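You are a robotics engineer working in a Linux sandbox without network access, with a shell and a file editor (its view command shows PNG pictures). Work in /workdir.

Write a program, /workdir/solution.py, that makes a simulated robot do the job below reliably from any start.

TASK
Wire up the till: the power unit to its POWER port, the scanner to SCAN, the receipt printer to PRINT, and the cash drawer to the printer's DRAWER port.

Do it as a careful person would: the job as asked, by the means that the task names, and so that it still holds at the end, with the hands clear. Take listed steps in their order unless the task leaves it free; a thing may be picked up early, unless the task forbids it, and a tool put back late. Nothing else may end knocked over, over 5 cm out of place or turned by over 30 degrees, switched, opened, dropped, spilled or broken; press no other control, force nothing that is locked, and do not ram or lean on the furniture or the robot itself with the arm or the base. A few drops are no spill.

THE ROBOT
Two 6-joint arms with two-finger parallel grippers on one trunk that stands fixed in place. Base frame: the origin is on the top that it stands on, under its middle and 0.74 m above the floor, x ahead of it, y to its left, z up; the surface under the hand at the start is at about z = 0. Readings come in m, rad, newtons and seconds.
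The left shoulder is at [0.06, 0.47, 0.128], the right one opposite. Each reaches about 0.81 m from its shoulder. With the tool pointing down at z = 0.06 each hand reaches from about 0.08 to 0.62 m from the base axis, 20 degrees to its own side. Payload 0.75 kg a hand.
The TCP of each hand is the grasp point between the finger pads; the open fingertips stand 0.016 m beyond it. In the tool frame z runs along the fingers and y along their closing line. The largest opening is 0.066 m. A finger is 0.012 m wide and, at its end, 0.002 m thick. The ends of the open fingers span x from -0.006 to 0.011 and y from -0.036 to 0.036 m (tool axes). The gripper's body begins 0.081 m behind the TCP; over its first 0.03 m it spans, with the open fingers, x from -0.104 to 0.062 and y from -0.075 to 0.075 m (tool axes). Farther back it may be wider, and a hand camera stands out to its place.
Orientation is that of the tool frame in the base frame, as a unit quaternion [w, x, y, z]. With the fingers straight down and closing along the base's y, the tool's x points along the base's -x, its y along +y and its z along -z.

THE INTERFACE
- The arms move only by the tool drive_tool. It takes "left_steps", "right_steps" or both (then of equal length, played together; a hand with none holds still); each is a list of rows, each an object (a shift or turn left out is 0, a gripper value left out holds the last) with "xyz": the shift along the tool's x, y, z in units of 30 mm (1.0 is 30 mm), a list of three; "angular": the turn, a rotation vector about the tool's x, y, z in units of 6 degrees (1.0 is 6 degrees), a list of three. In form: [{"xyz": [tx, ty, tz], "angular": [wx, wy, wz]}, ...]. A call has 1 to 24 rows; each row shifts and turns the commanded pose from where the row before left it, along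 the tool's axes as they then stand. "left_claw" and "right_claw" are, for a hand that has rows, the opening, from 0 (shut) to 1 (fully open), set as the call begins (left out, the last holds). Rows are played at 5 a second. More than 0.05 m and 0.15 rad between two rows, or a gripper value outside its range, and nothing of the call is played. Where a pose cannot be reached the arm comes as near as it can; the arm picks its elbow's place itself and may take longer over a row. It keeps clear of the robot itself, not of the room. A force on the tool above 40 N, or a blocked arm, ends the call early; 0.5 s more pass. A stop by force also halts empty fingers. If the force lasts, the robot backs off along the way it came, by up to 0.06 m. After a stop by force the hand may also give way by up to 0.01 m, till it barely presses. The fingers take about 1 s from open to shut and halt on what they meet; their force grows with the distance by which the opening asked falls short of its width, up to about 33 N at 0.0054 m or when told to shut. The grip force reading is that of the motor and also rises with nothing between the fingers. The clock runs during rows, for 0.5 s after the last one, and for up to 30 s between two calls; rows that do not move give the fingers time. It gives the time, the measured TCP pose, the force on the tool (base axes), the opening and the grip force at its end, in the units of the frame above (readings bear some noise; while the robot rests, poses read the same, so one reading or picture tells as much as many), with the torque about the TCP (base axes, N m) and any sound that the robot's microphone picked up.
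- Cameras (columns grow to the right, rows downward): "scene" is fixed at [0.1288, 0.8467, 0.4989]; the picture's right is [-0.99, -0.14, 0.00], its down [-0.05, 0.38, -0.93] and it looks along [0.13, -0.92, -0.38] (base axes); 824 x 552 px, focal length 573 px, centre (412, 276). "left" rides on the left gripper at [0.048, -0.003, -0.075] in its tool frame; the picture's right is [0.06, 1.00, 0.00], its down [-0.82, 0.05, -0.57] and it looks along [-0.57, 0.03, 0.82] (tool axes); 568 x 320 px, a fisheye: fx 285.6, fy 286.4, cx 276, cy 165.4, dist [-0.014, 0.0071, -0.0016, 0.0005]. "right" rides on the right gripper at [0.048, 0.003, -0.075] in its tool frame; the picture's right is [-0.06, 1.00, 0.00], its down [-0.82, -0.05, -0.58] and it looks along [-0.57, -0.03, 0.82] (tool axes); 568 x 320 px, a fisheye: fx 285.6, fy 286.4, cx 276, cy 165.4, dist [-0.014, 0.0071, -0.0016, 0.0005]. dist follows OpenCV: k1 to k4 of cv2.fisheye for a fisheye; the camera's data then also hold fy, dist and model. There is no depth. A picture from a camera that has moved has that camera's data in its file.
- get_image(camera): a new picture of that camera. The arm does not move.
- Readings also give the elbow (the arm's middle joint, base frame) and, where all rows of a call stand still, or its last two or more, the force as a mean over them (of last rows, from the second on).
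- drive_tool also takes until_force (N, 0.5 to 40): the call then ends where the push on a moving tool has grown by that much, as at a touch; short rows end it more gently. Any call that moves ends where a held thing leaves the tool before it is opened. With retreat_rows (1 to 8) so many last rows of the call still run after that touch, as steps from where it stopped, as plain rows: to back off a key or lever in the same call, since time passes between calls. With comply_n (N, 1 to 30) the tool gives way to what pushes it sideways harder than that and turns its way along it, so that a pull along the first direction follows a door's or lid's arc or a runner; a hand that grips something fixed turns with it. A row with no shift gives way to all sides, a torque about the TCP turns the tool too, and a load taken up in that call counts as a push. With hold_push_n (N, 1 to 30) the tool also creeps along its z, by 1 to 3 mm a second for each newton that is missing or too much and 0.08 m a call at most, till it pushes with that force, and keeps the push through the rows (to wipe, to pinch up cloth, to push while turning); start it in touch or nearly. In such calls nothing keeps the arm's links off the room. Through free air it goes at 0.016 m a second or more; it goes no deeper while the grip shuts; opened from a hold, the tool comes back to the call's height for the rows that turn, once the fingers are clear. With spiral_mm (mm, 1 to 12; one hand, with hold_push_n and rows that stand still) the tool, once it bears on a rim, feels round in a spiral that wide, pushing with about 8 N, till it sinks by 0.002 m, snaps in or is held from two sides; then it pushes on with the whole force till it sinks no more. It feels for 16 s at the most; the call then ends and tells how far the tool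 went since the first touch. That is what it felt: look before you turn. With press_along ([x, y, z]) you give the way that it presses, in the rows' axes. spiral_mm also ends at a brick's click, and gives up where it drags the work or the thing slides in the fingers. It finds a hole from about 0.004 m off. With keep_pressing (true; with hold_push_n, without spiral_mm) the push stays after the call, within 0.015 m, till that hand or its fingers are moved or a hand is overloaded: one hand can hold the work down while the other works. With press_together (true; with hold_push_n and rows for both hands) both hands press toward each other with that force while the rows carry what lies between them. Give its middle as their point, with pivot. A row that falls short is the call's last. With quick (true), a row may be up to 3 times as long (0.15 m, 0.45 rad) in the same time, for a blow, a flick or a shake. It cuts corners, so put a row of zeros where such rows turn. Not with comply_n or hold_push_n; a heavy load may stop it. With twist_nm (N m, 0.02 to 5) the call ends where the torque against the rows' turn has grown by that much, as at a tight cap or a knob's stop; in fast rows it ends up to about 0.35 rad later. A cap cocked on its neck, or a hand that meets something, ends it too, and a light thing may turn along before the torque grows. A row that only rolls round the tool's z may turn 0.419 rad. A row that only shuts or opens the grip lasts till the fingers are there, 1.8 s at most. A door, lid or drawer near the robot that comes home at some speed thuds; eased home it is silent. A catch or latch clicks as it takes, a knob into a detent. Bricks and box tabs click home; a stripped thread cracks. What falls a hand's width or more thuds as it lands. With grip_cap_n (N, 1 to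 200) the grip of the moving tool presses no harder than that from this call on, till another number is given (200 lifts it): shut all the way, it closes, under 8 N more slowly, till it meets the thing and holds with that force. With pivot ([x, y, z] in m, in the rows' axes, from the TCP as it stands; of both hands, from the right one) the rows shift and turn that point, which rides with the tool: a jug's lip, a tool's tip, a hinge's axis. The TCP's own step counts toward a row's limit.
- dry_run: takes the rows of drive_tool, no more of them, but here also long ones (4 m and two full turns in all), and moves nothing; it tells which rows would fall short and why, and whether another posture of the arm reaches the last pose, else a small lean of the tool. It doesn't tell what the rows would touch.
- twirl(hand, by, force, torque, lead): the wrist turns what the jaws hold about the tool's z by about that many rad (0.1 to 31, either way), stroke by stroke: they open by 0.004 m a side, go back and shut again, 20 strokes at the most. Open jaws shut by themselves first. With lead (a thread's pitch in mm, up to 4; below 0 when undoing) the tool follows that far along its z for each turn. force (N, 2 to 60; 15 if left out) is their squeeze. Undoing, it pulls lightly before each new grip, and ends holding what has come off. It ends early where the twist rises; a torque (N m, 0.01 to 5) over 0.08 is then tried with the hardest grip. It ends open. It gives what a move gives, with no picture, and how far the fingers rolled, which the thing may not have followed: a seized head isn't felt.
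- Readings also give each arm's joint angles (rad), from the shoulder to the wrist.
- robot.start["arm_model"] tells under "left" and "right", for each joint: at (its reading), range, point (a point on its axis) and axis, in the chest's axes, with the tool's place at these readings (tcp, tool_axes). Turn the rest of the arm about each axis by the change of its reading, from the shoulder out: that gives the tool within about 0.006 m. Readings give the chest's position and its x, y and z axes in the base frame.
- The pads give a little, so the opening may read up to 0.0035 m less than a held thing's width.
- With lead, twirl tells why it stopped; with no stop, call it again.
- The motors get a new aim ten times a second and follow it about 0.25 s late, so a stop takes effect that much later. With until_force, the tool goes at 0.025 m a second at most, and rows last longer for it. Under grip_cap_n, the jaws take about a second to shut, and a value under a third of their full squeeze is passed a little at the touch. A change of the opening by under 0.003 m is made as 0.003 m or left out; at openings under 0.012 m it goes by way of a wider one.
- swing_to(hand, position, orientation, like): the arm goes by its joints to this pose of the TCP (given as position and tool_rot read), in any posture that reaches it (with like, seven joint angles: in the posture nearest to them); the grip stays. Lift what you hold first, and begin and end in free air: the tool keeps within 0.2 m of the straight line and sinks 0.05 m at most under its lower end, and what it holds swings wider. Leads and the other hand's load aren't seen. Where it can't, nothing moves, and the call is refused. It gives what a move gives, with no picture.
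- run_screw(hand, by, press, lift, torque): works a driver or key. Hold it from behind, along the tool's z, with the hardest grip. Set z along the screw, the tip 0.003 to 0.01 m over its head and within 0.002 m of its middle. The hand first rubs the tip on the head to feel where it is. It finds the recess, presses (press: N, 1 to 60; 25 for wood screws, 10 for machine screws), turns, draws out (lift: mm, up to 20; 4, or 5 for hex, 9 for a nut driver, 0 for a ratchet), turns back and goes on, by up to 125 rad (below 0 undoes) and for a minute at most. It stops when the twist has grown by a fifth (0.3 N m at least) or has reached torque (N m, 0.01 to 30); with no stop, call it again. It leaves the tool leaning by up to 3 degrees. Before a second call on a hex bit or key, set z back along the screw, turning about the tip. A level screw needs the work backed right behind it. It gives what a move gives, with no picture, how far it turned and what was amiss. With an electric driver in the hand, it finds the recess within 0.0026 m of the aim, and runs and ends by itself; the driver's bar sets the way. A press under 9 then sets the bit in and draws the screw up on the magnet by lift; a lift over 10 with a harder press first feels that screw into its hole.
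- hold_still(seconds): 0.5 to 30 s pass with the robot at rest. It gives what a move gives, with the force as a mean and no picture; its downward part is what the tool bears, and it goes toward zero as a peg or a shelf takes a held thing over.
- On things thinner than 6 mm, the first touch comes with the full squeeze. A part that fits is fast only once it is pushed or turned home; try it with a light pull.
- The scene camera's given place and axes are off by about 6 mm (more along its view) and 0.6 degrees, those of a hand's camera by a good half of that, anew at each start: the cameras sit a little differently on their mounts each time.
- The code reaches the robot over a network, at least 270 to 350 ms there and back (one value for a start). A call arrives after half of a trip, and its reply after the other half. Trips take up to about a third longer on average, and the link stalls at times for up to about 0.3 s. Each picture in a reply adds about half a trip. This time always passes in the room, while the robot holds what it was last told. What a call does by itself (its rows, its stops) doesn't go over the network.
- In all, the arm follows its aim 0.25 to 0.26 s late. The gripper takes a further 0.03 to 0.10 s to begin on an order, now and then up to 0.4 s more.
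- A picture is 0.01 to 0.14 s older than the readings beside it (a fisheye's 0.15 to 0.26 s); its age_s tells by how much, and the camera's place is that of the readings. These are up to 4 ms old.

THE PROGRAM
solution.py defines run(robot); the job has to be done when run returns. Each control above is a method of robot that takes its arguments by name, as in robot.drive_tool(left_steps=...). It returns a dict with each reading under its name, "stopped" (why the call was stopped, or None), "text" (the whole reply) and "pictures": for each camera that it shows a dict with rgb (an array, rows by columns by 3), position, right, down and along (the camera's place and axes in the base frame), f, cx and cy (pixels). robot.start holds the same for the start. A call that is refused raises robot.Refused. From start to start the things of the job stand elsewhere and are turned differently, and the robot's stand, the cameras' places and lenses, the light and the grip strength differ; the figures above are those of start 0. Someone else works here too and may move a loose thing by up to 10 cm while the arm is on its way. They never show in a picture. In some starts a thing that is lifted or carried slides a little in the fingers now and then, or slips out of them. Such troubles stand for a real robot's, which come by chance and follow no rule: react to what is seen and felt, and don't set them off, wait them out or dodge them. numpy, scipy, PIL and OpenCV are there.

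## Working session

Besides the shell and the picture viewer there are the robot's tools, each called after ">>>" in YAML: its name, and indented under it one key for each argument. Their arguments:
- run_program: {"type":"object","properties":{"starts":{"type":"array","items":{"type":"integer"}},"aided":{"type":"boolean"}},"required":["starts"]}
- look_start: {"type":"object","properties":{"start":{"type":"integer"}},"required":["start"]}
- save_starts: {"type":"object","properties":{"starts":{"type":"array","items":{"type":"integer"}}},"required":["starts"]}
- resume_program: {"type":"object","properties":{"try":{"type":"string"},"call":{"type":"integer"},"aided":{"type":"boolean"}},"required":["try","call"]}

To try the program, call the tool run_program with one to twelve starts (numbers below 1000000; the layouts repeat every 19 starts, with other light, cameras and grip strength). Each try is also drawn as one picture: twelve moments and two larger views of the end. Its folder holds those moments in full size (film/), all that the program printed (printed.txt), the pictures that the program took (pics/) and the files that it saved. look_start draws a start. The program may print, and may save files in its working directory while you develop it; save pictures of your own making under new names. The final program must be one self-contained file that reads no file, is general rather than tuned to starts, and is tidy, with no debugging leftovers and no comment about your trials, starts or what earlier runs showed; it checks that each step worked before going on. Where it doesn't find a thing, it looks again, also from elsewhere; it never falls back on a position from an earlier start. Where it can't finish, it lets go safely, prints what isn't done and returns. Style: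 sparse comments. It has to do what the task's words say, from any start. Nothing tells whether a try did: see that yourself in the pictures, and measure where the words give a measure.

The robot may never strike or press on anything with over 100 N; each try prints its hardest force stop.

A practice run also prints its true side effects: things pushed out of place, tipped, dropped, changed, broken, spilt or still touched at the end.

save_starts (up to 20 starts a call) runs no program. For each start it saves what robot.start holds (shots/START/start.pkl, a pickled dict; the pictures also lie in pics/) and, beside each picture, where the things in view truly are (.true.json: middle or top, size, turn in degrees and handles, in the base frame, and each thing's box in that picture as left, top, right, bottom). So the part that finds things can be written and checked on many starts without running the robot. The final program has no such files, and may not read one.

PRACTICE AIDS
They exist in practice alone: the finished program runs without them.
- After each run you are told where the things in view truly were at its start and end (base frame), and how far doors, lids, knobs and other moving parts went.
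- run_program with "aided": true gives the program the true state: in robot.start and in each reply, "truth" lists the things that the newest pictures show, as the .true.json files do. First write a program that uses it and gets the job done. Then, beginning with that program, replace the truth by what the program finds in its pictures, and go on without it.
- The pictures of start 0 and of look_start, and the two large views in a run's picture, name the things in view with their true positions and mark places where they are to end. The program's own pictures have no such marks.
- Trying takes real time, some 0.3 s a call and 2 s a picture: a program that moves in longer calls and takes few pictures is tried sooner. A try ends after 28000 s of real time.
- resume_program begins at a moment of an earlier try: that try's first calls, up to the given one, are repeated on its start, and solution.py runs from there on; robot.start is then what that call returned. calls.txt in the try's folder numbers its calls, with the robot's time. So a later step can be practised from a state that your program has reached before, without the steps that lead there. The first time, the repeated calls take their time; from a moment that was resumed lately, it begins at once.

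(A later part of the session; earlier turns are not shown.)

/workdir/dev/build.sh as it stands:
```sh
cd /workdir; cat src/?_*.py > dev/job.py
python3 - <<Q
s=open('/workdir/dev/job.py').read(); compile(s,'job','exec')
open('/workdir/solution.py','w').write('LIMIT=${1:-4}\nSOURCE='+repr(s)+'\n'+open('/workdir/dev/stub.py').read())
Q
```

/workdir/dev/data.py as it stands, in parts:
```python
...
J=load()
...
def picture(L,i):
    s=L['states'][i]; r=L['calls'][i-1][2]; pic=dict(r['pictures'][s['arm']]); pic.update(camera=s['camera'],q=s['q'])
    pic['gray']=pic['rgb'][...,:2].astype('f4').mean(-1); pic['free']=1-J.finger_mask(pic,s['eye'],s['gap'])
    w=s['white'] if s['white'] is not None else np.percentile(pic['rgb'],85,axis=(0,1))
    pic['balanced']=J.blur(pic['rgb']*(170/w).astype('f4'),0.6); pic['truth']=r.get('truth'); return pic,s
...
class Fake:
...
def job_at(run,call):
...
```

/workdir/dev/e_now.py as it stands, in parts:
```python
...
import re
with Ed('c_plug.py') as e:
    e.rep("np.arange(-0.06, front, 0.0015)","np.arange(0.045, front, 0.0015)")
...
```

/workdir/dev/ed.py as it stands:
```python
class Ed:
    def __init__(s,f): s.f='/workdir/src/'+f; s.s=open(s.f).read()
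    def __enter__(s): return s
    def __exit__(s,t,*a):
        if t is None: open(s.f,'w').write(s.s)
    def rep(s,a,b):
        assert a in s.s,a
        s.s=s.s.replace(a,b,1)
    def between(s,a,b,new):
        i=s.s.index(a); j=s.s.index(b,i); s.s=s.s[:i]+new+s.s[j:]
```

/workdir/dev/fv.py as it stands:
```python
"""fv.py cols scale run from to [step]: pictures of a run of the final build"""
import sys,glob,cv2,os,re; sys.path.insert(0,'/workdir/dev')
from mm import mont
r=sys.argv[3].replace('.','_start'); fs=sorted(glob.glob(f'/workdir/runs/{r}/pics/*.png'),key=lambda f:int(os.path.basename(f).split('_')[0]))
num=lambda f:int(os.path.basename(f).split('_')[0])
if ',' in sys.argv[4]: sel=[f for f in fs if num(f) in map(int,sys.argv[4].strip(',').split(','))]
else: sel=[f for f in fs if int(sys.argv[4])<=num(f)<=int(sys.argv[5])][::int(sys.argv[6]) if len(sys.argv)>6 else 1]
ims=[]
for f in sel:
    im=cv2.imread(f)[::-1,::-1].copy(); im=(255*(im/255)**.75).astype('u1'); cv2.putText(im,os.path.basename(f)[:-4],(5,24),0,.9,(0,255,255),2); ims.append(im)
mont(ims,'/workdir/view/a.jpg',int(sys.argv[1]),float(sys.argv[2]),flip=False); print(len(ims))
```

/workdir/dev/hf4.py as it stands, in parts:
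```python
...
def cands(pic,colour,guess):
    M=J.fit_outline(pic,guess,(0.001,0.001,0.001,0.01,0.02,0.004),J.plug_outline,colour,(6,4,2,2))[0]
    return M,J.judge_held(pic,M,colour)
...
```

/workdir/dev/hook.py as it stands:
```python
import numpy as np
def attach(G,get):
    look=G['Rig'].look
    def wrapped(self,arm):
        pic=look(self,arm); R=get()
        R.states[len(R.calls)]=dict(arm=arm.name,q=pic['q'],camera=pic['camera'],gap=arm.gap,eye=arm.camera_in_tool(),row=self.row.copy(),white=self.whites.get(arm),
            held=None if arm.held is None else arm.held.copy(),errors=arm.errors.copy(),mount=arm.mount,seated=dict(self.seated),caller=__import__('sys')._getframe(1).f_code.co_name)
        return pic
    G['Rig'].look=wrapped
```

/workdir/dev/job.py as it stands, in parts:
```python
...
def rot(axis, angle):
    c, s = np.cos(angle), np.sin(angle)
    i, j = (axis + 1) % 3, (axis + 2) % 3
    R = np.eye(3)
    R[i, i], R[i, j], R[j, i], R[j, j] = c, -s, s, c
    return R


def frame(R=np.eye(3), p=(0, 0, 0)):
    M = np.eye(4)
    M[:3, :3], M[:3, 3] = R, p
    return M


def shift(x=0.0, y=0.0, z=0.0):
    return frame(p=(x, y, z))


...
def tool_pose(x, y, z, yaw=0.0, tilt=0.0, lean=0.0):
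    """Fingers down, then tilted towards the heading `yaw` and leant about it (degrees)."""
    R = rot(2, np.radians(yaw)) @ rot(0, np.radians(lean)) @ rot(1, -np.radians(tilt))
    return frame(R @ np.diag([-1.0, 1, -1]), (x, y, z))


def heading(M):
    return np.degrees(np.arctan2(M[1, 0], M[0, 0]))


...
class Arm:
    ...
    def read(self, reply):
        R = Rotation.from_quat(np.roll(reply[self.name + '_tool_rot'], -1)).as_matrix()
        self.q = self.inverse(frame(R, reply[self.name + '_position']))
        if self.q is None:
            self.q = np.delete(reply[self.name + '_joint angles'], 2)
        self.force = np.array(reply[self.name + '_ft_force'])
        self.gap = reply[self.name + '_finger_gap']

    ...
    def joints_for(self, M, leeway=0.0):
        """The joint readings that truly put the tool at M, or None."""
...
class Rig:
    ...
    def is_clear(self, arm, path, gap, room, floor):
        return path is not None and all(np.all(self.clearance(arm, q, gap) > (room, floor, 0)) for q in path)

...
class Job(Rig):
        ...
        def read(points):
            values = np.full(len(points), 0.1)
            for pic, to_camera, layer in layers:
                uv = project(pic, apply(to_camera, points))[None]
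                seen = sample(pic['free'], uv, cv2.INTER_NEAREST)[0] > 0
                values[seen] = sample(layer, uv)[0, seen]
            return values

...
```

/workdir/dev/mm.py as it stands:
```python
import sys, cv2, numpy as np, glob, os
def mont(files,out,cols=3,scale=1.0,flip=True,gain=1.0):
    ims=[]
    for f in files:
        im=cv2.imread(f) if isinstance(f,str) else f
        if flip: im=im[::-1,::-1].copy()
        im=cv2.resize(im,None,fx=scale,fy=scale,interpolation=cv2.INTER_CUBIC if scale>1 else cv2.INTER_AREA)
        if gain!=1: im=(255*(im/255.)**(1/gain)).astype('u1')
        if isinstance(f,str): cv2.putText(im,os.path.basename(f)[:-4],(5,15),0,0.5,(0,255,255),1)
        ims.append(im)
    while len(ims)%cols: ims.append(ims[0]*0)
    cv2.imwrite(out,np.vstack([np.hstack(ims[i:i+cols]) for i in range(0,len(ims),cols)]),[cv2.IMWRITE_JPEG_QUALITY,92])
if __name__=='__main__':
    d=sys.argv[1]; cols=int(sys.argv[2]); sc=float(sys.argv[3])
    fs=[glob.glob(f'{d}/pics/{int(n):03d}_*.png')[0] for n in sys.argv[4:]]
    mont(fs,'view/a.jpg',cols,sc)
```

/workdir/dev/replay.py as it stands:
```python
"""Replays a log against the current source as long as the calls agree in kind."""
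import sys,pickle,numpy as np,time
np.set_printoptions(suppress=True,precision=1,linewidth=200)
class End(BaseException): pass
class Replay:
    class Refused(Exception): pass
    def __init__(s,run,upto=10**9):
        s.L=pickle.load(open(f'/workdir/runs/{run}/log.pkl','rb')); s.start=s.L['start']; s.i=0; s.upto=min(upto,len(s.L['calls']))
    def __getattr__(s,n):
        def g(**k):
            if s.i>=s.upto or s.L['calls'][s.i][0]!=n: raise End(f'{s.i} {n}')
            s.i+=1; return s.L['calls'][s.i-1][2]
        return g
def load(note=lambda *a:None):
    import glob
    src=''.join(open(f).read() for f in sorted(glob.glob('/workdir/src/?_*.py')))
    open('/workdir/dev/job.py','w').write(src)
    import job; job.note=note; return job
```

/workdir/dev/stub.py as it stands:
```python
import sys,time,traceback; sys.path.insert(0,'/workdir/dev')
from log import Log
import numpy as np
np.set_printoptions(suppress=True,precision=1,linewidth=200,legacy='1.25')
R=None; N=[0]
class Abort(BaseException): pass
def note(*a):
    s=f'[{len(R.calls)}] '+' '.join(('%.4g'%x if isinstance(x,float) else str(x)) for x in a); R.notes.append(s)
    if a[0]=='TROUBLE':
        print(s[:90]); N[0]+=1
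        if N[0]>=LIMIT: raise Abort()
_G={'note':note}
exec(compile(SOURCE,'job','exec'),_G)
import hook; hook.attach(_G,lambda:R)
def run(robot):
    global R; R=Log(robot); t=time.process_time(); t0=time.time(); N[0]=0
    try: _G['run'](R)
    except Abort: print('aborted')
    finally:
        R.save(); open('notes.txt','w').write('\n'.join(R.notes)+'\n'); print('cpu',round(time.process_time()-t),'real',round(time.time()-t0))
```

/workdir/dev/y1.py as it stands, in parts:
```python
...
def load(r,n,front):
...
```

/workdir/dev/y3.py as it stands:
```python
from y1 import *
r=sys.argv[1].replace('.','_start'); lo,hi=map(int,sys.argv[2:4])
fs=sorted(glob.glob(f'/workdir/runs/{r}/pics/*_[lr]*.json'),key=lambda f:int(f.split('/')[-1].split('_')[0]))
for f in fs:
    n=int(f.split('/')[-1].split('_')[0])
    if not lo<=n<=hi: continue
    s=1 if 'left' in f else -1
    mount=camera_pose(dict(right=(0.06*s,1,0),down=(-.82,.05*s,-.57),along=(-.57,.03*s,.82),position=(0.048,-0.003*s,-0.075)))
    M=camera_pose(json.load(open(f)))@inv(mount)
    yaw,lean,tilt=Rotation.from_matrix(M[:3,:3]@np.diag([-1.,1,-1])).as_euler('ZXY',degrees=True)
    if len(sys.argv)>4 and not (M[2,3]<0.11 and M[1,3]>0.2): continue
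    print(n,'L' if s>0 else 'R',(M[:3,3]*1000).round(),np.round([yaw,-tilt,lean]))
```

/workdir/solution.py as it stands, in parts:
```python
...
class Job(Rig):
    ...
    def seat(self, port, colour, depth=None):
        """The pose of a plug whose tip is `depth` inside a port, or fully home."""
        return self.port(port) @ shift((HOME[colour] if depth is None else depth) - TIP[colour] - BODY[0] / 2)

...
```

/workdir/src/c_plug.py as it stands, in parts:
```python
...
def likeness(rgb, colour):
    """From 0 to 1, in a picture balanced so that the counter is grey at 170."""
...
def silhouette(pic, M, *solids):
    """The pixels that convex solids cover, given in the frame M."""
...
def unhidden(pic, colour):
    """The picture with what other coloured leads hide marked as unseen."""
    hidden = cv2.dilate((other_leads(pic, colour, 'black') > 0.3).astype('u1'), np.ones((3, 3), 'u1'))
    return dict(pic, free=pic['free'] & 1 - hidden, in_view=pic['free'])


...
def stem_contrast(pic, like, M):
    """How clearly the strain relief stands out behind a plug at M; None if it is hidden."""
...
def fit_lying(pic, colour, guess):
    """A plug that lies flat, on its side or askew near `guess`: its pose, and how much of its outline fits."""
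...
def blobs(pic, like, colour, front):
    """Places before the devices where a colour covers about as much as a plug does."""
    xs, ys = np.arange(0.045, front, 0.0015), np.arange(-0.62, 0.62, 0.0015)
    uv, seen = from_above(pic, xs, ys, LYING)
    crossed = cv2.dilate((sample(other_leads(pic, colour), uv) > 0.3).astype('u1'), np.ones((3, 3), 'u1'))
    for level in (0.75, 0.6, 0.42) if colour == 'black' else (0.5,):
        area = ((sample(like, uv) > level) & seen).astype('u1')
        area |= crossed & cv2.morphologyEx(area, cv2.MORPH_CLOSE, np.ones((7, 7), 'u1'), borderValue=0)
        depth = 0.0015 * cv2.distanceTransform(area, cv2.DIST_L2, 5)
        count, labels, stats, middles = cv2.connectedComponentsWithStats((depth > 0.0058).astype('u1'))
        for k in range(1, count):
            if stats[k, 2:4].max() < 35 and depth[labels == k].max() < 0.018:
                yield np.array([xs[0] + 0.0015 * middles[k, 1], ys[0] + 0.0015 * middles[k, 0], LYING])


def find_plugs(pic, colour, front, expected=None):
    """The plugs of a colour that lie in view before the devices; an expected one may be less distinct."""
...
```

```bash
cd /workdir/dev; python3 y3.py 063.410 60 9999 | awk '{printf "%s | ", $0} NR%3==0{print ""}' | sed 's/\. */ /g' | head -75
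```

```text
67 L [285 272 213 ] [-1 2 -0 ] | 70 L [329 304 128 ] [75 -0 -3 ] | 72 L [348 385 122 ] [75 0 -2 ] | 
90 L [287 269 216 ] [-1 3 -0 ] | 95 L [322 306 128 ] [77 0 -3 ] | 100 L [342 387 96 ] [77 1 -3 ] | 
106 L [328 355 60 ] [ 77 31 -10 ] | 113 L [333 379 38 ] [76 31 -9 ] | 119 L [328 375 47 ] [-3 33 -2 ] | 
121 L [336 376 48 ] [-3 33 -2 ] | 123 L [345 378 47 ] [-2 33 -2 ] | 140 L [352 382 85 ] [-2 15 -0 ] | 
145 L [288 134 212 ] [-1 2 -1 ] | 150 L [315 77 125 ] [-84 2 2 ] | 154 L [326 -3 92 ] [-84 2 2 ] | 
160 L [318 26 65 ] [-84 29 3 ] | 170 L [287 134 212 ] [-1 2 -0 ] | 174 L [314 76 125 ] [-84 2 3 ] | 
179 L [326 -3 94 ] [-84 2 3 ] | 200 L [284 130 216 ] [-1 3 -1 ] | 204 L [184 141 214 ] [-1 2 -1 ] | 
209 L [228 113 127 ] [-95 2 3 ] | 213 L [222 32 96 ] [-95 2 3 ] | 219 L [225 68 63 ] [-95 33 3 ] | 
225 L [222 42 39 ] [-95 33 3 ] | 231 L [324 134 49 ] [-3 33 -1 ] | 233 L [335 136 46 ] [-2 33 -1 ] | 
235 L [340 136 46 ] [-2 33 -2 ] | 250 L [344 139 86 ] [-2 15 -1 ] | 254 L [286 162 212 ] [-1 2 -0 ] | 
259 L [185 179 212 ] [-1 2 -1 ] | 263 L [267 232 127 ] [72 -0 -3 ] | 267 L [290 308 99 ] [73 0 -3 ] | 
273 L [282 278 56 ] [71 31 -2 ] | 279 L [288 303 37 ] [72 31 -1 ] | 284 L [324 260 46 ] [-3 32 -1 ] | 
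287 L [335 260 44 ] [-2 32 -1 ] | 289 L [342 262 44 ] [-3 32 -1 ] | 303 L [346 264 88 ] [-2 15 -1 ] | 
307 L [287 64 208 ] [-1 2 -0 ] | 311 L [181 59 210 ] [-1 2 -1 ] | 315 L [188 -25 122 ] [-106 1 3 ] | 
320 L [172 -80 91 ] [-105 16 3 ] | 325 L [173 -73 58 ] [-106 33 3 ] | 331 L [166 -96 37 ] [-105 33 3 ] | 
337 L [323 64 47 ] [-3 31 -1 ] | 339 L [334 66 45 ] [-2 31 -2 ] | 341 L [343 67 46 ] [-2 31 -1 ] | 
355 L [344 69 87 ] [-2 15 -1 ] | 362 R [284 -52 208 ] [-0 -2 -2 ] | 366 R [181 -47 210 ] [-0 -2 -2 ] | 
370 R [ 295 -136 129 ] [-87 1 -2 ] | 375 R [ 300 -213 100 ] [-88 0 -1 ] | 380 R [ 299 -189 61 ] [-89 32 -2 ] | 
386 R [ 300 -215 42 ] [-89 32 -2 ] | 392 R [ 334 -109 47 ] [-2 29 -1 ] | 394 R [ 345 -110 43 ] [-2 30 -1 ] | 
396 R [ 350 -109 45 ] [-2 30 -1 ] | 409 R [ 345 -105 88 ] [-1 11 -0 ] | 416 L [282 -5 215 ] [-1 2 -1 ] | 
419 L [180 -2 204 ] [-1 2 -0 ] | 423 L [218 162 129 ] [107 -2 -2 ] | 427 L [200 241 96 ] [107 -2 -2 ] | 
446 L [282 6 217 ] [-1 3 -1 ] | 451 L [178 -10 203 ] [-1 2 -0 ] | 455 L [171 20 131 ] [33 1 -2 ] | 
459 L [239 65 100 ] [33 1 -2 ] | 479 L [281 7 220 ] [-1 3 -1 ] | 483 L [180 2 205 ] [-1 2 -0 ] | 
487 L [121 -6 121 ] [30 1 -2 ] | 491 L [189 37 95 ] [30 1 -2 ] | 496 L [164 23 55 ] [29 32 -2 ] | 
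503 L [186 38 37 ] [30 31 -1 ] | 507 L [326 -6 47 ] [-2 31 -1 ] | 509 L [338 -3 46 ] [-2 31 -1 ] | 
511 L [345 -3 46 ] [-2 31 -1 ] | 524 L [344 -1 85 ] [-2 14 -1 ] | 532 R [ 281 -241 220 ] [-1 -2 0 ] | 
536 R [ 269 -254 130 ] [-76 -1 -1 ] | 540 R [ 287 -331 98 ] [-76 -1 -1 ] | 545 R [ 280 -308 63 ] [-78 32 -1 ] | 
551 R [ 283 -333 38 ] [-78 32 -2 ] | 557 R [ 330 -306 47 ] [-2 31 -1 ] | 559 R [ 335 -306 42 ] [-2 30 -0 ] | 
561 R [ 343 -306 43 ] [-2 30 -0 ] | 575 R [ 345 -301 86 ] [-2 11 0 ] | 579 R [ 283 -172 217 ] [-1 -2 -1 ] | 
584 R [264 -6 126 ] [75 -1 1 ] | 588 R [279 46 93 ] [75 14 1 ] | 606 R [ 280 -173 215 ] [-0 -2 -1 ] | 
611 R [252 -84 127 ] [65 -1 1 ] | 615 R [285 -13 93 ] [65 -1 1 ] | 620 R [274 -39 59 ] [60 31 0 ] | 
626 R [283 -16 35 ] [60 31 0 ] | 630 R [ 330 -175 45 ] [-2 31 -1 ] | 632 R [ 339 -177 43 ] [-2 32 -0 ] | 
634 R [ 344 -176 43 ] [-2 32 -1 ] | 654 R [ 348 -171 87 ] [-1 11 -0 ] | 661 L [349 382 89 ] [-2 15 -0 ] | 
665 L [346 265 88 ] [-2 15 -1 ] | 669 L [344 139 88 ] [-2 15 -1 ] | 674 L [348 70 85 ] [-2 14 -1 ] | 
681 R [348 -1 80 ] [-1 11 -1 ] | 685 R [ 347 -105 84 ] [-1 11 -1 ] | 689 R [ 346 -171 87 ] [-1 11 -0 ] | 
693 R [ 348 -301 88 ] [-1 11 0 ] | 
```

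```bash
cd /workdir/dev; python3 fv.py 4 0.68 063.410 70,72,90,95,100,106,150,154,160,170,174,179; sed -n 66,92p ../runs/063_start410/calls.txt | tr '\n' ';'; echo; sed -n 154,170p ../runs/063_start410/calls.txt | tr '\n' ';'
```

```text
12
66 120.5 s drive_tool;67 122.3 s drive_tool;68 123.6 s drive_tool;69 126.8 s drive_tool;70 128.3 s drive_tool;71 128.6 s get_image;72 131.8 s drive_tool;73 134.9 s drive_tool;74 136.4 s drive_tool;75 136.7 s get_image;76 139.3 s drive_tool;77 140.7 s drive_tool;78 142.2 s drive_tool;79 142.5 s get_image;80 146.1 s drive_tool;81 147.4 s drive_tool;82 149.2 s drive_tool;83 150.7 s drive_tool;84 151.0 s get_image;85 153.0 s drive_tool;86 154.4 s drive_tool;87 156.1 s drive_tool;88 158.1 s drive_tool;89 159.8 s drive_tool;90 160.1 s get_image;91 161.7 s drive_tool;92 167.3 s drive_tool;
154 264.2 s drive_tool;155 265.9 s drive_tool;156 267.5 s drive_tool;157 269.6 s drive_tool;158 270.8 s drive_tool;159 272.6 s drive_tool;160 275.3 s drive_tool;161 277.5 s drive_tool;162 279.3 s drive_tool;163 281.2 s drive_tool;164 282.4 s drive_tool;165 285.7 s drive_tool;166 287.1 s drive_tool;167 287.4 s get_image;168 289.5 s drive_tool;169 291.2 s drive_tool;170 292.6 s drive_tool;
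```

View /workdir/view/a.jpg

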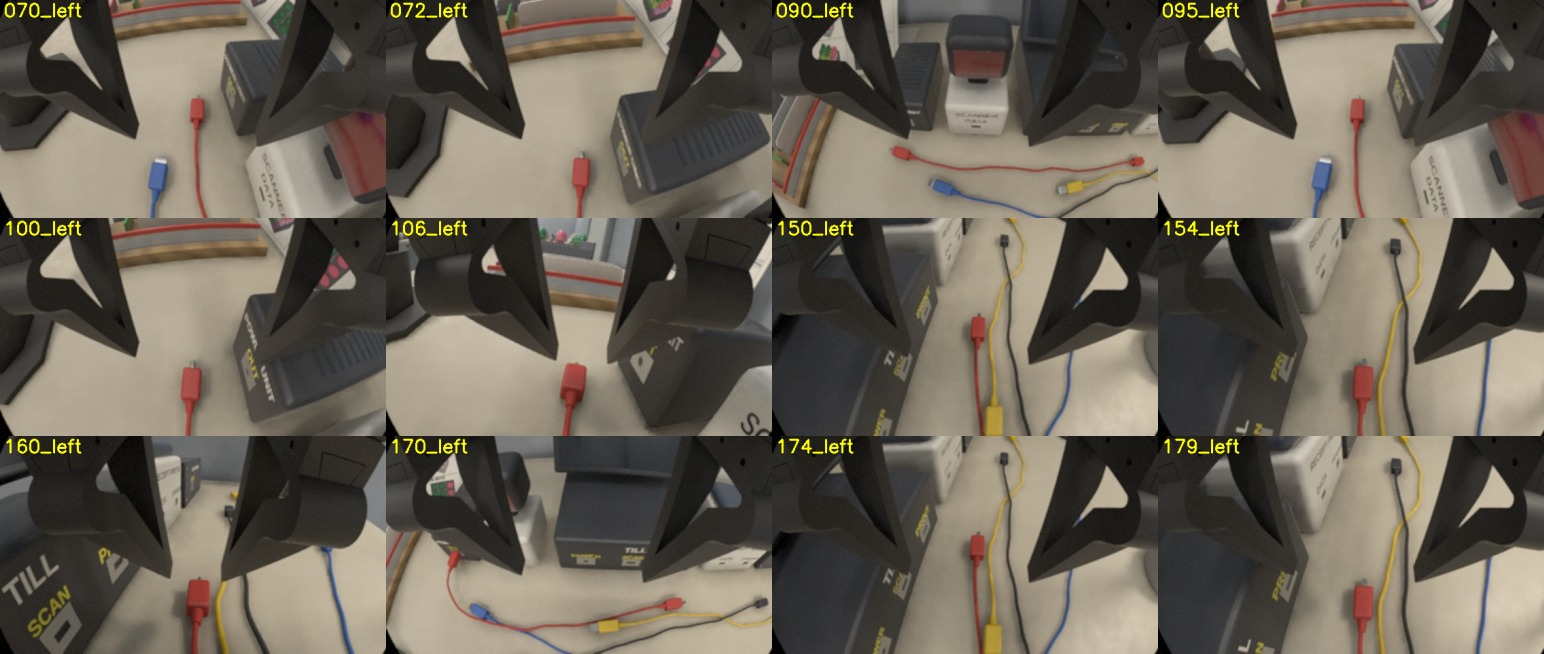

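```bash
cd /workdir/dev; for r in ../runs/*_start{3,22,41,60,79,98,117,136,155,174,193,212,231,250,269,288}; do [ -f $r/notes.txt ] && echo $r && grep -E "grasp black|pull |aside" $r/notes.txt | cut -c1-130; done 2>/dev/null | tail -42; cat > y5.py <<'EOF'
from data import *
import itertools
np.set_printoptions(suppress=True,precision=3,linewidth=200)
job,L=job_at('034_start250',300); print(job.row[:3,3])
def reach(arm,goal):
    end=arm.joints_for(goal); return end is not None and job.is_clear(arm,[end],J.OPEN,0.004,0.005)
for x,y,h in ((0.012,-0.34,-98),(-0.053,-0.371,-118),(-0.03,-0.25,-100),(-0.05,-0.15,-150),(0.0,0.3,100),(-0.05,0.36,118)):
    plug=J.frame(J.rot(2,np.radians(h)),(x,y,J.LYING))
    for arm in job.arms:
        out=[]
        for back in (0,0.08,0.14,0.2):
            place=plug@J.shift(-back)
            ok=[(t,u,d) for t,u,d in itertools.product((0,15,30,45),(0,20,-20,45,-45,90,-90),(0.09,0.12,0.15)) if reach(arm,J.tool_pose(*place[:3,3],J.heading(place)+u,t)@J.shift(z=-d))]
            out.append((back,len(ok),ok[:1]))
        print((x,y,h),arm.name,out)
EOF
python3 y5.py
```

```text
[1028] grasp black PRINTER right [  20.4 -273.     5.6] -91.06 5.176 [-91.1  32.  -16. ]
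[1145] pull [178.5 -12.8   7.5] 101
../runs/033_start174
[49] pull [206.5 164.7   7.5] 70.1
[260] grasp black PRINT right [71.  97.4  7.3] 82.79 0.6667 [82.8 24.   0. ]
[288] grasp black PRINT right [ 72.1 105.9   6.7] 81.36 3.886 [81.4 32.   0. ]
[335] grasp black PRINTER right [  17.5 -327.1    5. ] -110 6.063 [-86.  32. -16.]
[339] pull [  33.9 -279.8    7.5] -109.1
[361] grasp black PRINTER right [  37.9 -279.8    6.2] -92.18 4.155 [-80.2  16.   -8. ]
[439] pull [149.6 -25.4   7.5] 86.13
../runs/033_start193
[51] pull [207.  163.6   7.5] 69.99
[293] pull [161.6 334.1   7.5] 96.29
[362] grasp black PRINT right [71.8 98.7  7.1] 82.93 0.6667 [82.9 24.   0. ]
[410] grasp black PRINTER right [  13.2 -323.1    6.1] -107.5 7.772 [-83.5  32.  -16. ]
[414] pull [  29.2 -275.8    7.5] -108.7
[448] grasp black PRINTER right [  31.5 -276.9    6. ] -88.57 2.892 [-76.6  24.   -8. ]
[526] pull [153.1  48.5   7.5] 81.31
../runs/033_start212
[49] pull [205.7 164.8   7.5] 69.72
[171] pull [209.1 279.7   7.5] 78.84
[325] pull [179.1 272.5   7.5] 7.752
[481] grasp black PRINT right [ 73.4 107.1   6.5] 82.16 0 [82.2 32.   0. ]
[533] grasp black PRINTER right [  14.6 -324.3    5.5] -107.2 7.658 [-83.2  32.  -16. ]
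[537] pull [  30.5 -276.9    7.5] -108.5
[557] grasp black PRINTER right [  32.9 -281.2    5.5] -87.1 2.052 [-75.1  32.   -8. ]
[633] pull [155.   47.5   7.5] 85.38
../runs/033_start231
[49] pull [209.6 164.9   7.5] 70.86
[202] pull [103.4 303.    7.5] 39.62
[324] grasp black PRINT right [ 72.8 108.    5.9] 82.08 0 [82.1 32.   0. ]
[379] grasp black PRINTER right [  13.5 -324.1    5.6] -107 7.847 [-83.  32. -16.]
[383] pull [  29.2 -276.6    7.5] -108.3
[405] grasp black PRINTER right [  28.8 -277.8    6.6] -91.83 4.188 [-79.8  16.   -8. ]
[484] pull [151.6  50.4   7.5] 80.37
../runs/047_start288
[51] pull [206.9 163.4   7.5] 69.83
[246] grasp black PRINT right [ 74.2 107.5   7. ] 82.17 0 [82.2 32.  -0. ]
[291] grasp black PRINTER right [  13.6 -323.1    5.4] -108.3 6.764 [-84.3  32.  -16. ]
[295] pull [  30.3 -276.     7.5] -109.6
[315] grasp black PRINTER right [  30.1 -277.     6.1] -87.61 2.375 [-75.6  28.   -8. ]
[394] pull [154.8 -31.7   7.5] 87.82Traceback (most recent call last):
  File "/workdir/dev/y5.py", line 4, in <module>
    job,L=job_at('034_start250',300); print(job.row[:3,3])
          ~~~~~~^^^^^^^^^^^^^^^^^^^^
  File "/workdir/dev/data.py", line 34, in job_at
    L=states(run); job=J.Job(Fake(L['start']))
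  File "/workdir/dev/data.py", line 6, in states
    L=pickle.load(open(f'/workdir/runs/{run}/log.pkl','rb'))
                  ~~~~^^^^^^^^^^^^^^^^^^^^^^^^^^^^^^^^^^^^^
FileNotFoundError: [Errno 2] No such file or directory: '/workdir/runs/034_start250/log.pkl'
```

```bash
cd /workdir/dev; sed -i "s/034_start250',300/047_start288',280/" y5.py; python3 y5.py; grep -n "np.arange(.*front" final_v3.py; ls -d ../runs/*/log.pkl | wc -l; ls -d ../runs/*/log.pkl | cut -d/ -f3 | tr '\n' ' '
```

```text
[0.281 0.077 0.031]
(0.012, -0.34, -98) left [(0, 3, [(45, 0, 0.12)]), (0.08, 12, [(30, 0, 0.12)]), (0.14, 23, [(30, 0, 0.09)]), (0.2, 35, [(15, 0, 0.09)])]
(0.012, -0.34, -98) right [(0, 24, [(30, 0, 0.09)]), (0.08, 47, [(15, 0, 0.09)]), (0.14, 69, [(0, 0, 0.09)]), (0.2, 64, [(0, 0, 0.09)])]
(-0.053, -0.371, -118) left [(0, 0, []), (0.08, 6, [(45, 0, 0.09)]), (0.14, 19, [(30, 0, 0.12)]), (0.2, 23, [(30, 0, 0.09)])]
(-0.053, -0.371, -118) right [(0, 21, [(30, 0, 0.09)]), (0.08, 40, [(15, 0, 0.09)]), (0.14, 54, [(0, 0, 0.09)]), (0.2, 74, [(0, 0, 0.09)])]
(-0.03, -0.25, -100) left [(0, 12, [(30, 0, 0.09)]), (0.08, 23, [(15, 0, 0.09)]), (0.14, 28, [(15, 0, 0.09)]), (0.2, 47, [(0, 0, 0.12)])]
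(-0.03, -0.25, -100) right [(0, 52, [(0, 0, 0.09)]), (0.08, 63, [(0, 0, 0.09)]), (0.14, 55, [(0, 0, 0.09)]), (0.2, 38, [(0, 0, 0.12)])]
(-0.05, -0.15, -150) left [(0, 20, [(15, 20, 0.09)]), (0.08, 37, [(15, 0, 0.09)]), (0.14, 63, [(0, 0, 0.09)]), (0.2, 65, [(0, 0, 0.09)])]
(-0.05, -0.15, -150) right [(0, 60, [(0, 0, 0.09)]), (0.08, 71, [(0, 0, 0.09)]), (0.14, 74, [(0, 0, 0.09)]), (0.2, 61, [(0, 0, 0.09)])]
(0.0, 0.3, 100) left [(0, 64, [(0, 0, 0.09)]), (0.08, 69, [(0, 0, 0.09)]), (0.14, 67, [(0, 0, 0.09)]), (0.2, 55, [(0, 0, 0.09)])]
(0.0, 0.3, 100) right [(0, 8, [(45, 0, 0.09)]), (0.08, 23, [(30, 0, 0.09)]), (0.14, 33, [(15, 0, 0.09)]), (0.2, 41, [(0, 0, 0.09)])]
(-0.05, 0.36, 118) left [(0, 61, [(0, 0, 0.09)]), (0.08, 66, [(0, 0, 0.09)]), (0.14, 72, [(0, 0, 0.09)]), (0.2, 68, [(0, 0, 0.09)])]
(-0.05, 0.36, 118) right [(0, 0, []), (0.08, 6, [(45, 0, 0.09)]), (0.14, 21, [(30, 0, 0.09)]), (0.2, 23, [(30, 0, 0.09)])]
525:    xs, ys = np.arange(-0.06, front, 0.0015), np.arange(-0.62, 0.62, 0.0015)
93
030_start87 031_start100 031_start101 031_start102 031_start104 031_start106 031_start107 031_start110 031_start136 031_start94 031_start95 031_start96 031_start97 032_start103 032_start105 032_start108 032_start109 032_start111 032_start114 032_start118 032_start119 032_start120 032_start121 032_start125 032_start155 033_start122 033_start123 033_start124 033_start126 033_start127 033_start128 033_start129 033_start130 033_start174 033_start193 033_start212 033_start231 035_start144 035_start146 035_start148 035_start151 035_start153 035_start154 035_start159 035_start161 035_start165 035_start167 035_start170 035_start180 037_start189 038_start189 039_start189 040_start189 041_start189 042_start189 043_start189 044_start189 045_start189 046_start189 047_start145 047_start147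 047_start149 047_start150 047_start160 047_start163 047_start171 047_start175 047_start176 047_start177 047_start208 047_start288 048_start208 049_start146 050_start208 051_start123 052_start123 053_start189 054_start208 055_start208 056_start208 057_start227 057_start246 057_start265 057_start284 057_start303 057_start322 057_start341 057_start360 058_start322 059_start208 060_start146 061_start189 062_start322 
```

```bash
cd /workdir/dev; nproc; cat > /tmp/e2.py <<'EOF'
from ed import Ed
with Ed('c_plug.py') as e:
    e.rep("np.arange(0.045, front, 0.0015)","np.arange(-0.09, front, 0.0015)")
EOF
PYTHONPATH=. python3 /tmp/e2.py; sh build.sh 25; cp final_v4.py ../solution.py; cat > y6.py <<'EOF'
from data import *
from multiprocessing import Pool
def one(run):
    L=pickle.load(open(f'/workdir/runs/{run}/log.pkl','rb')); out=[]
    for i,s in L.get('states',{}).items():
        if s['caller']!='scan': continue
        pic,s=picture(L,i); job=J.Job(Fake(L['start'])); job.row=s['row']
        for port,each in s['seated'].items(): pic['free']&=1-J.silhouette(pic,job.seat(port,each),1.25*J.BOX)
        for c in J.TIP:
            for M in J.find_plugs(pic,c,job.row[0,3]-.003):
                like=J.likeness(pic['balanced'],c).astype('f4'); u=J.unhidden(pic,c)
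                out.append((run,i,c,M,pic['camera'],job.row,J.fit_lying(u,c,M)[1],J.stem_contrast(u,like,M)))
    return out
if __name__=='__main__':
    runs=[r.split('/')[-2] for r in sorted(glob.glob('/workdir/runs/0[345][1-7]_*/log.pkl')) if r.split('/')[-2][:3] in('031','032','033','035','047','057')]
    with Pool(os.cpu_count()) as p: R=sum(p.map(one,runs,1),[])
    pickle.dump(R,open('/tmp/cands.pkl','wb')); print(len(R))
EOF
OMP_NUM_THREADS=1 OPENBLAS_NUM_THREADS=1 timeout 570 python3 y6.py
```

```text
2
```

```bash
pkill -f y6.py; cd /workdir/dev; cp job.py job_y6.py; sed -i "s/for c in J.TIP:/for c in ('black',):/" y6.py; (OMP_NUM_THREADS=1 OPENBLAS_NUM_THREADS=1 nohup python3 y6.py > /tmp/y6.out 2>&1 &); sleep 5; cat replay.py | head -20; git -C /workdir status 2>/dev/null | head -2; diff <(python3 -c "print(open('/workdir/solution.py').read(),end='')") final_v4.py && echo same
```

```text
"""Replays a log against the current source as long as the calls agree in kind."""
import sys,pickle,numpy as np,time
np.set_printoptions(suppress=True,precision=1,linewidth=200)
class End(BaseException): pass
class Replay:
    class Refused(Exception): pass
    def __init__(s,run,upto=10**9):
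        s.L=pickle.load(open(f'/workdir/runs/{run}/log.pkl','rb')); s.start=s.L['start']; s.i=0; s.upto=min(upto,len(s.L['calls']))
    def __getattr__(s,n):
        def g(**k):
            if s.i>=s.upto or s.L['calls'][s.i][0]!=n: raise End(f'{s.i} {n}')
            s.i+=1; return s.L['calls'][s.i-1][2]
        return g
def load(note=lambda *a:None):
    import glob
    src=''.join(open(f).read() for f in sorted(glob.glob('/workdir/src/?_*.py')))
    open('/workdir/dev/job.py','w').write(src)
    import job; job.note=note; return job
same
```

```bash
cd /workdir; sh dev/build.sh 3; head -c 100 solution.py
```

```text
LIMIT=3
SOURCE='"""Wires up the till with two arms, guided by the hand cameras. Lengths in m unless 
```

>>> run_program:
  starts: [410]

```text
start 410: the program ran to its end; ended at 238 s after 134 calls; force stops 0; side effects: wj red lead b is still touched; picture: runs/064_start410/film.png
truly, at the start (base frame, m): red lead middle [0.33, 0.162, 0.003]; red plug middle [0.341, 0.386, 0.008], turned -3.0 degrees; red plug middle [0.32, -0.062, 0.008], turned 177.0 degrees; yellow lead middle [0.284, -0.113, 0.003]; yellow plug middle [0.288, 0.109, 0.008], turned 7.0 degrees; yellow plug middle [0.289, -0.333, 0.008], turned -166.0 degrees; blue lead middle [0.224, 0.098, 0.003]; blue plug middle [0.288, 0.312, 0.008], turned -16.0 degrees; blue plug middle [0.161, -0.117, 0.008], turned 163.0 degrees; black lead middle [0.271, 0.01, 0.005]; black plug middle [0.216, 0.227, 0.008], turned 20.0 degrees; black plug middle [0.302, -0.212, 0.008], turned -177.0 degrees
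truly, at the end (base frame, m): red lead middle [0.26, 0.244, 0.013]; red plug middle [0.366, 0.385, 0.032], turned -90.0 degrees; red plug middle [0.293, 0.039, 0.03], turned -161.0 degrees; yellow lead middle [0.284, -0.112, 0.003]; yellow plug middle [0.288, 0.11, 0.008], turned 9.0 degrees; yellow plug middle [0.289, -0.334, 0.008], turned -166.0 degrees; blue lead middle [0.225, 0.097, 0.003]; blue plug middle [0.291, 0.311, 0.008], turned -14.0 degrees; blue plug middle [0.161, -0.117, 0.008], turned 163.0 degrees; black lead middle [0.271, 0.009, 0.005]; black plug middle [0.216, 0.226, 0.008], turned 19.0 degrees; black plug middle [0.302, -0.212, 0.008], turned -177.0 degrees
[80] TROUBLE the fingers did not get down
[116] TROUBLE the fingers do not hold the plug alone and squarely
[134] TROUBLE the fingers do not hold the plug alone and squarely
aborted
cpu 24 real 263
```

```bash
cd /workdir; cp dev/final_v4.py solution.py; cat /tmp/y6.out; grep -vE "learn|face|tip|press|home" runs/064_start410/notes.txt | cut -c1-200; cd dev; python3 - <<'EOF'
import glob,os
r='/workdir/runs/063_start410'
calls=[l.split() for l in open(r+'/calls.txt')]
g=[c for c in calls if c[3]=='get_image']
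p=sorted((os.path.basename(f) for f in glob.glob(r+'/pics/*.png') if not os.path.basename(f).startswith('000')),key=lambda f:int(f.split('_')[0]))
print(len(g),len(p)); print([c[0] for c in g][:60]); print([f.split('_')[0] for f in p][:60])
EOF
```

```text
1483
[30] calib [378.8  76.9  31.6] [array([-11.,  -2.,  -4.,  17.,  46.,   6.,  -1.,   1.,  -4.,  -3.,  -2.,  -2.]), array([ 23.,  -5.,   6., -32., -21.,  13.,   2.,  -1.,  -7.,  -1.,  -1.,  -2.])] [array
[32] options [(3.8, 'l', [0.336, 0.388], 88, 'OUT'), (17.2, 'r', [0.336, 0.388], 88, 'OUT'), (9.6, 'l', [0.317, -0.062], -91, 'POWER'), (19.6, 'r', [0.317, -0.062], -91, 'POWER')]
[37] grasp red OUT left [335.5 388.3   5.5] 87.39 2.237 [75.4 32.  -8. ]
[41] hover [ 1.4 -0.4  0.7 -7.8 17.   1.7] 0.9538
[44] descent [ 0.5 -1.4  0.7] [ 0.2 -1.1  1.8]
[45] gap 0.0159
[47] held 0.0159 [ 0.9  0.5  2.3 -7.8 13.9 -0.4] 32
[47] hold 32 0 0.0159 0.002558
[52] held 0.0159 [ 0.  -0.1 -0.  -0.8 -1.4  0.2] 31
[54] held 0.0159 [ 0.1  0.  -0.1 -0.7 -0.2  0.4] 29
[56] held 0.0159 [ 0.   0.   0.1 -0.7 -7.1  0.1] 30
[67] port OUT
[69] options [(10.0, 'l', [0.319, 0.002], -82, 'POWER'), (18.2, 'r', [0.319, 0.002], -82, 'POWER')]
[73] grasp red POWER left [318.9   3.    5.6] -82 2.919 [-82.  28.   0.]
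[76] hover [  1.5   0.6   0.1  -1.1 -19.7  -5.6] 0.9846
[79] descent [1.9 0.7 4.3] [-3.   5.5  4.8]
[80] descent [ 2.9 -1.6  4.7] [-3.7  6.3  9. ]
[80] TROUBLE the fingers did not get down
[84] options [(14.4, 'l', [0.319, 0.002], -82, 'POWER'), (18.2, 'r', [0.319, 0.002], -82, 'POWER')]
[88] grasp red POWER left [319.    3.    5.7] -82.25 7.764 [-70.3  32.    0. ]
[88] snag 0
[88] pinch 0.8 0.04 [313.6  42.6   2. ] -82.25 [-82.3  10.    0. ]
[90] pull [299.6  49.1   7.5] -67.25
[93] descent [0.2 2.6 1.4] [-4.5  8.   3.6]
[94] descent [1.  1.7 1.3] [-6.7 10.8  7.6]
[95] gap 0.0021
[96] pulling 0.0021 [ 3.3 -5.4 -1.5]
[97] pulling 0.0021 [ 4.  -6.1 -0.5]
[98] pulling 0.0021 [ 2.9 -4.1 -1.3]
[99] pulling 0.0021 [ 3.1 -4.8  1.6]
[103] options [(6.6, 'l', [0.29, 0.039], -81, 'POWER'), (17.4, 'r', [0.29, 0.039], -81, 'POWER')]
[107] grasp red POWER left [289.8  40.6  10.2] -77.87 0.08902 [-77.9  32.    0. ]
[110] hover [  2.    0.8  -0.4  24.5  24.7 -15.6] 0.7964
[113] descent [-0.6  0.6 -0.2] [-2.3  3.5  1.3]
[114] gap 0.0203
[116] held 0.0203 [ 4.3 -0.6  0.4  5.8 35.5 -1.5] -2
[116] hold -2 0.001647 0.0203 0
[116] TROUBLE the fingers do not hold the plug alone and squarely
[121] options [(12.6, 'l', [0.289, 0.038], -76, 'POWER'), (18.8, 'r', [0.289, 0.038], -76, 'POWER')]
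[125] grasp red POWER left [288.9  38.4  10. ] -71.36 4.517 [-71.4  32.    0. ]
[128] hover [  1.6   0.3  -1.6  42.7 -31.5  16.7] 0.85
[131] descent [ 0.7 -0.3 -0.2] [-2.2  3.2  1.3]
[132] gap 0.0203
[134] held 0.0203 [ -0.4   0.2   2.9   7.5 208.   -3.4] -5
[134] hold -5 0.0005386 0.0203 0
[134] TROUBLE the fingers do not hold the plug alone and squarely
125 125
['3', '5', '7', '9', '11', '13', '15', '18', '20', '22', '24', '26', '28', '30', '32', '34', '37', '41', '47', '53', '55', '57', '71', '75', '79', '84', '90', '95', '97', '99', '114', '118', '122', '126', '131', '140', '144', '148', '167', '171', '175', '179', '184', '190', '195', '197', '199', '213', '217', '221', '225', '229', '234', '240', '245', '247', '249', '262', '266', '270']
['004', '006', '009', '011', '014', '016', '019', '023', '025', '028', '030', '033', '035', '038', '040', '043', '046', '051', '059', '067', '070', '072', '090', '095', '100', '106', '113', '119', '121', '123', '140', '145', '150', '154', '160', '170', '174', '179', '200', '204', '209', '213', '219', '225', '231', '233', '235', '250', '254', '259', '263', '267', '273', '279', '284', '287', '289', '303', '307', '311']
```

```bash
cd /workdir; sed -n 41,71p runs/063_start410/calls.txt | tr '\n' ';'; cat > solution.py <<'EOF'
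def run(robot):
    print(robot.start['text'][:700])
EOF
cd dev; python3 - <<'EOF'
import pickle,numpy as np
R=pickle.load(open('/tmp/cands.pkl','rb'))
np.set_printoptions(suppress=True,precision=3,linewidth=200)
A=np.array([-0.27,0,0.5])
def mast(P): return np.linalg.norm(P-np.outer(np.clip(P@A/(A@A),0,1),A),axis=1).min()
n=0
for run,i,c,M,cam,row,share,stem in R:
    p=M[:3,3]; d=mast(np.linspace(p,cam[:3,3],40)); b=min(np.hypot(p[0]-.06,p[1]-s*.47) for s in(1,-1))
    if p[0]<0.05 or abs(p[1])>0.42 or b<0.15 or d<0.07:
        if run.split('start')[1] in('136','155','174','193','212','231','288') and p[1]<-0.25 and p[1]>-0.36 and p[0]>0: n+=1; continue
        print(run,i,p,round(np.degrees(np.arctan2(M[1,0],M[0,0]))),'share %.2f stem %.2f mast %.3f base %.3f'%(share,stem or 0,d,b))
print(n)
EOF
```

```text
41 77.1 s get_image;42 78.9 s drive_tool;43 80.4 s drive_tool;44 82.0 s drive_tool;45 84.1 s drive_tool;46 85.8 s drive_tool;47 86.1 s get_image;48 87.9 s drive_tool;49 89.5 s drive_tool;50 91.4 s drive_tool;51 92.6 s drive_tool;52 96.3 s drive_tool;53 96.6 s get_image;54 101.9 s drive_tool;55 102.4 s get_image;56 105.5 s drive_tool;57 105.8 s get_image;58 107.3 s dry_run;59 109.3 s drive_tool;60 110.9 s drive_tool;61 112.6 s drive_tool;62 114.1 s drive_tool;63 115.8 s drive_tool;64 117.4 s drive_tool;65 118.7 s drive_tool;66 120.5 s drive_tool;67 122.3 s drive_tool;68 123.6 s drive_tool;69 126.8 s drive_tool;70 128.3 s drive_tool;71 128.6 s get_image;031_start104 285 [ 0.271 -0.43   0.01 ] -88 share 0.56 stem 0.40 mast 0.428 base 0.214
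031_start136 45 [0.122 0.576 0.007] -11 share 0.68 stem 0.34 mast 0.345 base 0.123
031_start136 493 [0.093 0.378 0.007] -164 share 0.55 stem 0.46 mast 0.154 base 0.098
032_start105 38 [0.041 0.197 0.008] 105 share 0.99 stem 0.70 mast 0.201 base 0.274
032_start105 122 [0.041 0.197 0.008] 106 share 0.97 stem 0.71 mast 0.201 base 0.274
032_start105 284 [0.049 0.189 0.007] 122 share 1.00 stem 0.60 mast 0.153 base 0.281
032_start105 288 [0.047 0.189 0.005] 122 share 1.00 stem 0.42 mast 0.168 base 0.281
032_start105 290 [0.047 0.189 0.006] 122 share 1.00 stem 0.44 mast 0.169 base 0.282
032_start155 928 [-0.001 -0.314  0.006] -112 share 0.97 stem 0.85 mast 0.314 base 0.168
032_start155 966 [-0.001 -0.313  0.006] -111 share 0.96 stem 0.90 mast 0.313 base 0.168
033_start123 313 [0.    0.028 0.008] -86 share 0.69 stem 0.44 mast 0.028 base 0.446
033_start124 38 [0.041 0.197 0.008] 106 share 1.00 stem 0.81 mast 0.201 base 0.274
033_start124 111 [0.04  0.196 0.007] 106 share 1.00 stem 0.67 mast 0.198 base 0.274
033_start124 113 [0.042 0.196 0.008] 106 share 0.97 stem 0.75 mast 0.201 base 0.274
033_start124 195 [0.04  0.195 0.007] 106 share 0.97 stem 0.59 mast 0.135 base 0.276
033_start124 244 [0.05  0.189 0.007] 122 share 1.00 stem 0.50 mast 0.152 base 0.282
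033_start124 248 [0.048 0.189 0.006] 122 share 1.00 stem 0.43 mast 0.169 base 0.282
033_start124 250 [0.048 0.189 0.006] 122 share 1.00 stem 0.38 mast 0.169 base 0.282
033_start193 64 [0.135 0.571 0.01 ] -1 share 0.63 stem 0.35 mast 0.368 base 0.125
033_start193 76 [-0.034  0.01   0.01 ] 1 share 0.68 stem 0.50 mast 0.021 base 0.469
033_start193 85 [-0.031 -0.013  0.01 ] 179 share 0.60 stem 0.58 mast 0.022 base 0.466
033_start212 43 [0.122 0.572 0.01 ] -5 share 0.66 stem 0.38 mast 0.344 base 0.119
033_start212 184 [0.149 0.571 0.011] 0 share 0.67 stem 0.28 mast 0.366 base 0.135
033_start231 74 [-0.032  0.013  0.01 ] 3 share 0.67 stem 0.46 mast 0.023 base 0.466
035_start153 232 [-0.038  0.014  0.01 ] 1 share 0.63 stem 0.50 mast 0.026 base 0.466
035_start165 220 [-0.025 -0.007  0.01 ] 64 share 0.58 stem 0.45 mast 0.010 base 0.471
047_start150 186 [-0.003  0.001  0.008] -84 share 0.58 stem 0.40 mast 0.002 base 0.473
057_start265 228 [0.101 0.381 0.008] 26 share 0.70 stem 0.58 mast 0.323 base 0.098
057_start322 610 [-0.03  0.01  0.01] 3 share 0.67 stem 0.58 mast 0.019 base 0.469
057_start322 757 [-0.033  0.011  0.01 ] 1 share 0.57 stem 0.28 mast 0.021 base 0.468
057_start322 942 [-0.033  0.012  0.009] 5 share 0.57 stem 0.37 mast 0.022 base 0.468
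057_start360 186 [0.21  0.579 0.008] 166 share 0.64 stem 0.36 mast 0.497 base 0.186
64
```

>>> resume_program:
  try: "063_start410"
  call: 65

```text
start 410: the program ran to its end; ended at 119 s after 0 calls; force stops 1, the hardest at 44 N; side effects: wj red lead is still touched; picture: runs/065_start410/film.png
truly, at the start (base frame, m): red lead middle [0.33, 0.162, 0.003]; red plug middle [0.341, 0.386, 0.008], turned -3.0 degrees; red plug middle [0.32, -0.062, 0.008], turned 177.0 degrees; yellow lead middle [0.284, -0.113, 0.003]; yellow plug middle [0.288, 0.109, 0.008], turned 7.0 degrees; yellow plug middle [0.289, -0.333, 0.008], turned -166.0 degrees; blue lead middle [0.224, 0.098, 0.003]; blue plug middle [0.288, 0.312, 0.008], turned -16.0 degrees; blue plug middle [0.161, -0.117, 0.008], turned 163.0 degrees; black lead middle [0.271, 0.01, 0.005]; black plug middle [0.216, 0.227, 0.008], turned 20.0 degrees; black plug middle [0.302, -0.212, 0.008], turned -177.0 degrees
truly, at the end (base frame, m): red lead middle [0.323, 0.165, 0.003]; red plug middle [0.337, 0.388, 0.008], turned -13.0 degrees; red plug middle [0.32, -0.06, 0.008], turned 177.0 degrees; yellow lead middle [0.284, -0.113, 0.003]; yellow plug middle [0.288, 0.109, 0.008], turned 7.0 degrees; yellow plug middle [0.289, -0.333, 0.008], turned -166.0 degrees; blue lead middle [0.224, 0.098, 0.003]; blue plug middle [0.288, 0.312, 0.008], turned -16.0 degrees; blue plug middle [0.161, -0.117, 0.008], turned 163.0 degrees; black lead middle [0.271, 0.01, 0.005]; black plug middle [0.216, 0.227, 0.008], turned 20.0 degrees; black plug middle [0.302, -0.212, 0.008], turned -177.0 degrees; front fence middle [0.338, 0.594, 0.029], turned 0.0 degrees; fittings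 block middle [0.338, 0.642, 0.01], turned -90.0 degrees; lane divider middle [0.368, 0.642, 0.038], turned -90.0 degrees; price ticket middle [0.263, 0.66, 0.03], turned -90.0 degrees
time: 118.7
left_position: [0.3253, 0.3461, 0.0179]
left_tool_rot: [0.113, -0.607, 0.786, -0.003]
left_ft_force: [-1.7, -0.2, 5.4]
left_mean force: [-13.54, 2.01, 21.6]
left_moment: [0.03, 0.06, 0.0]
left_finger_gap: 0.0018
left_finger_force: 32.8
left_joint angles: [0.581, 0.014, 0.0, 2.353, -0.325, 0.719, 2.135]
left_elbow: [0.1132, 0.435, 0.4271]
right_position: [0.2973, -0.4467, 0.2198]
right_tool_rot: [-0.011, 0.002, 1.0, 0.023]
right_ft_force: [0.8, 0.5, 0.5]
right_mean force: [0.15, 0.38, -0.08]
right_moment: [-0.03, 0.01, -0.03]
right_finger_gap: 0.066
right_finger_force: 0.1
right_joint angles: [0.059, -0.384, 0.0, 1.986, 0.047, 1.562, 0.061]
right_elbow: [0.0029, -0.4729, 0.428]
le
```

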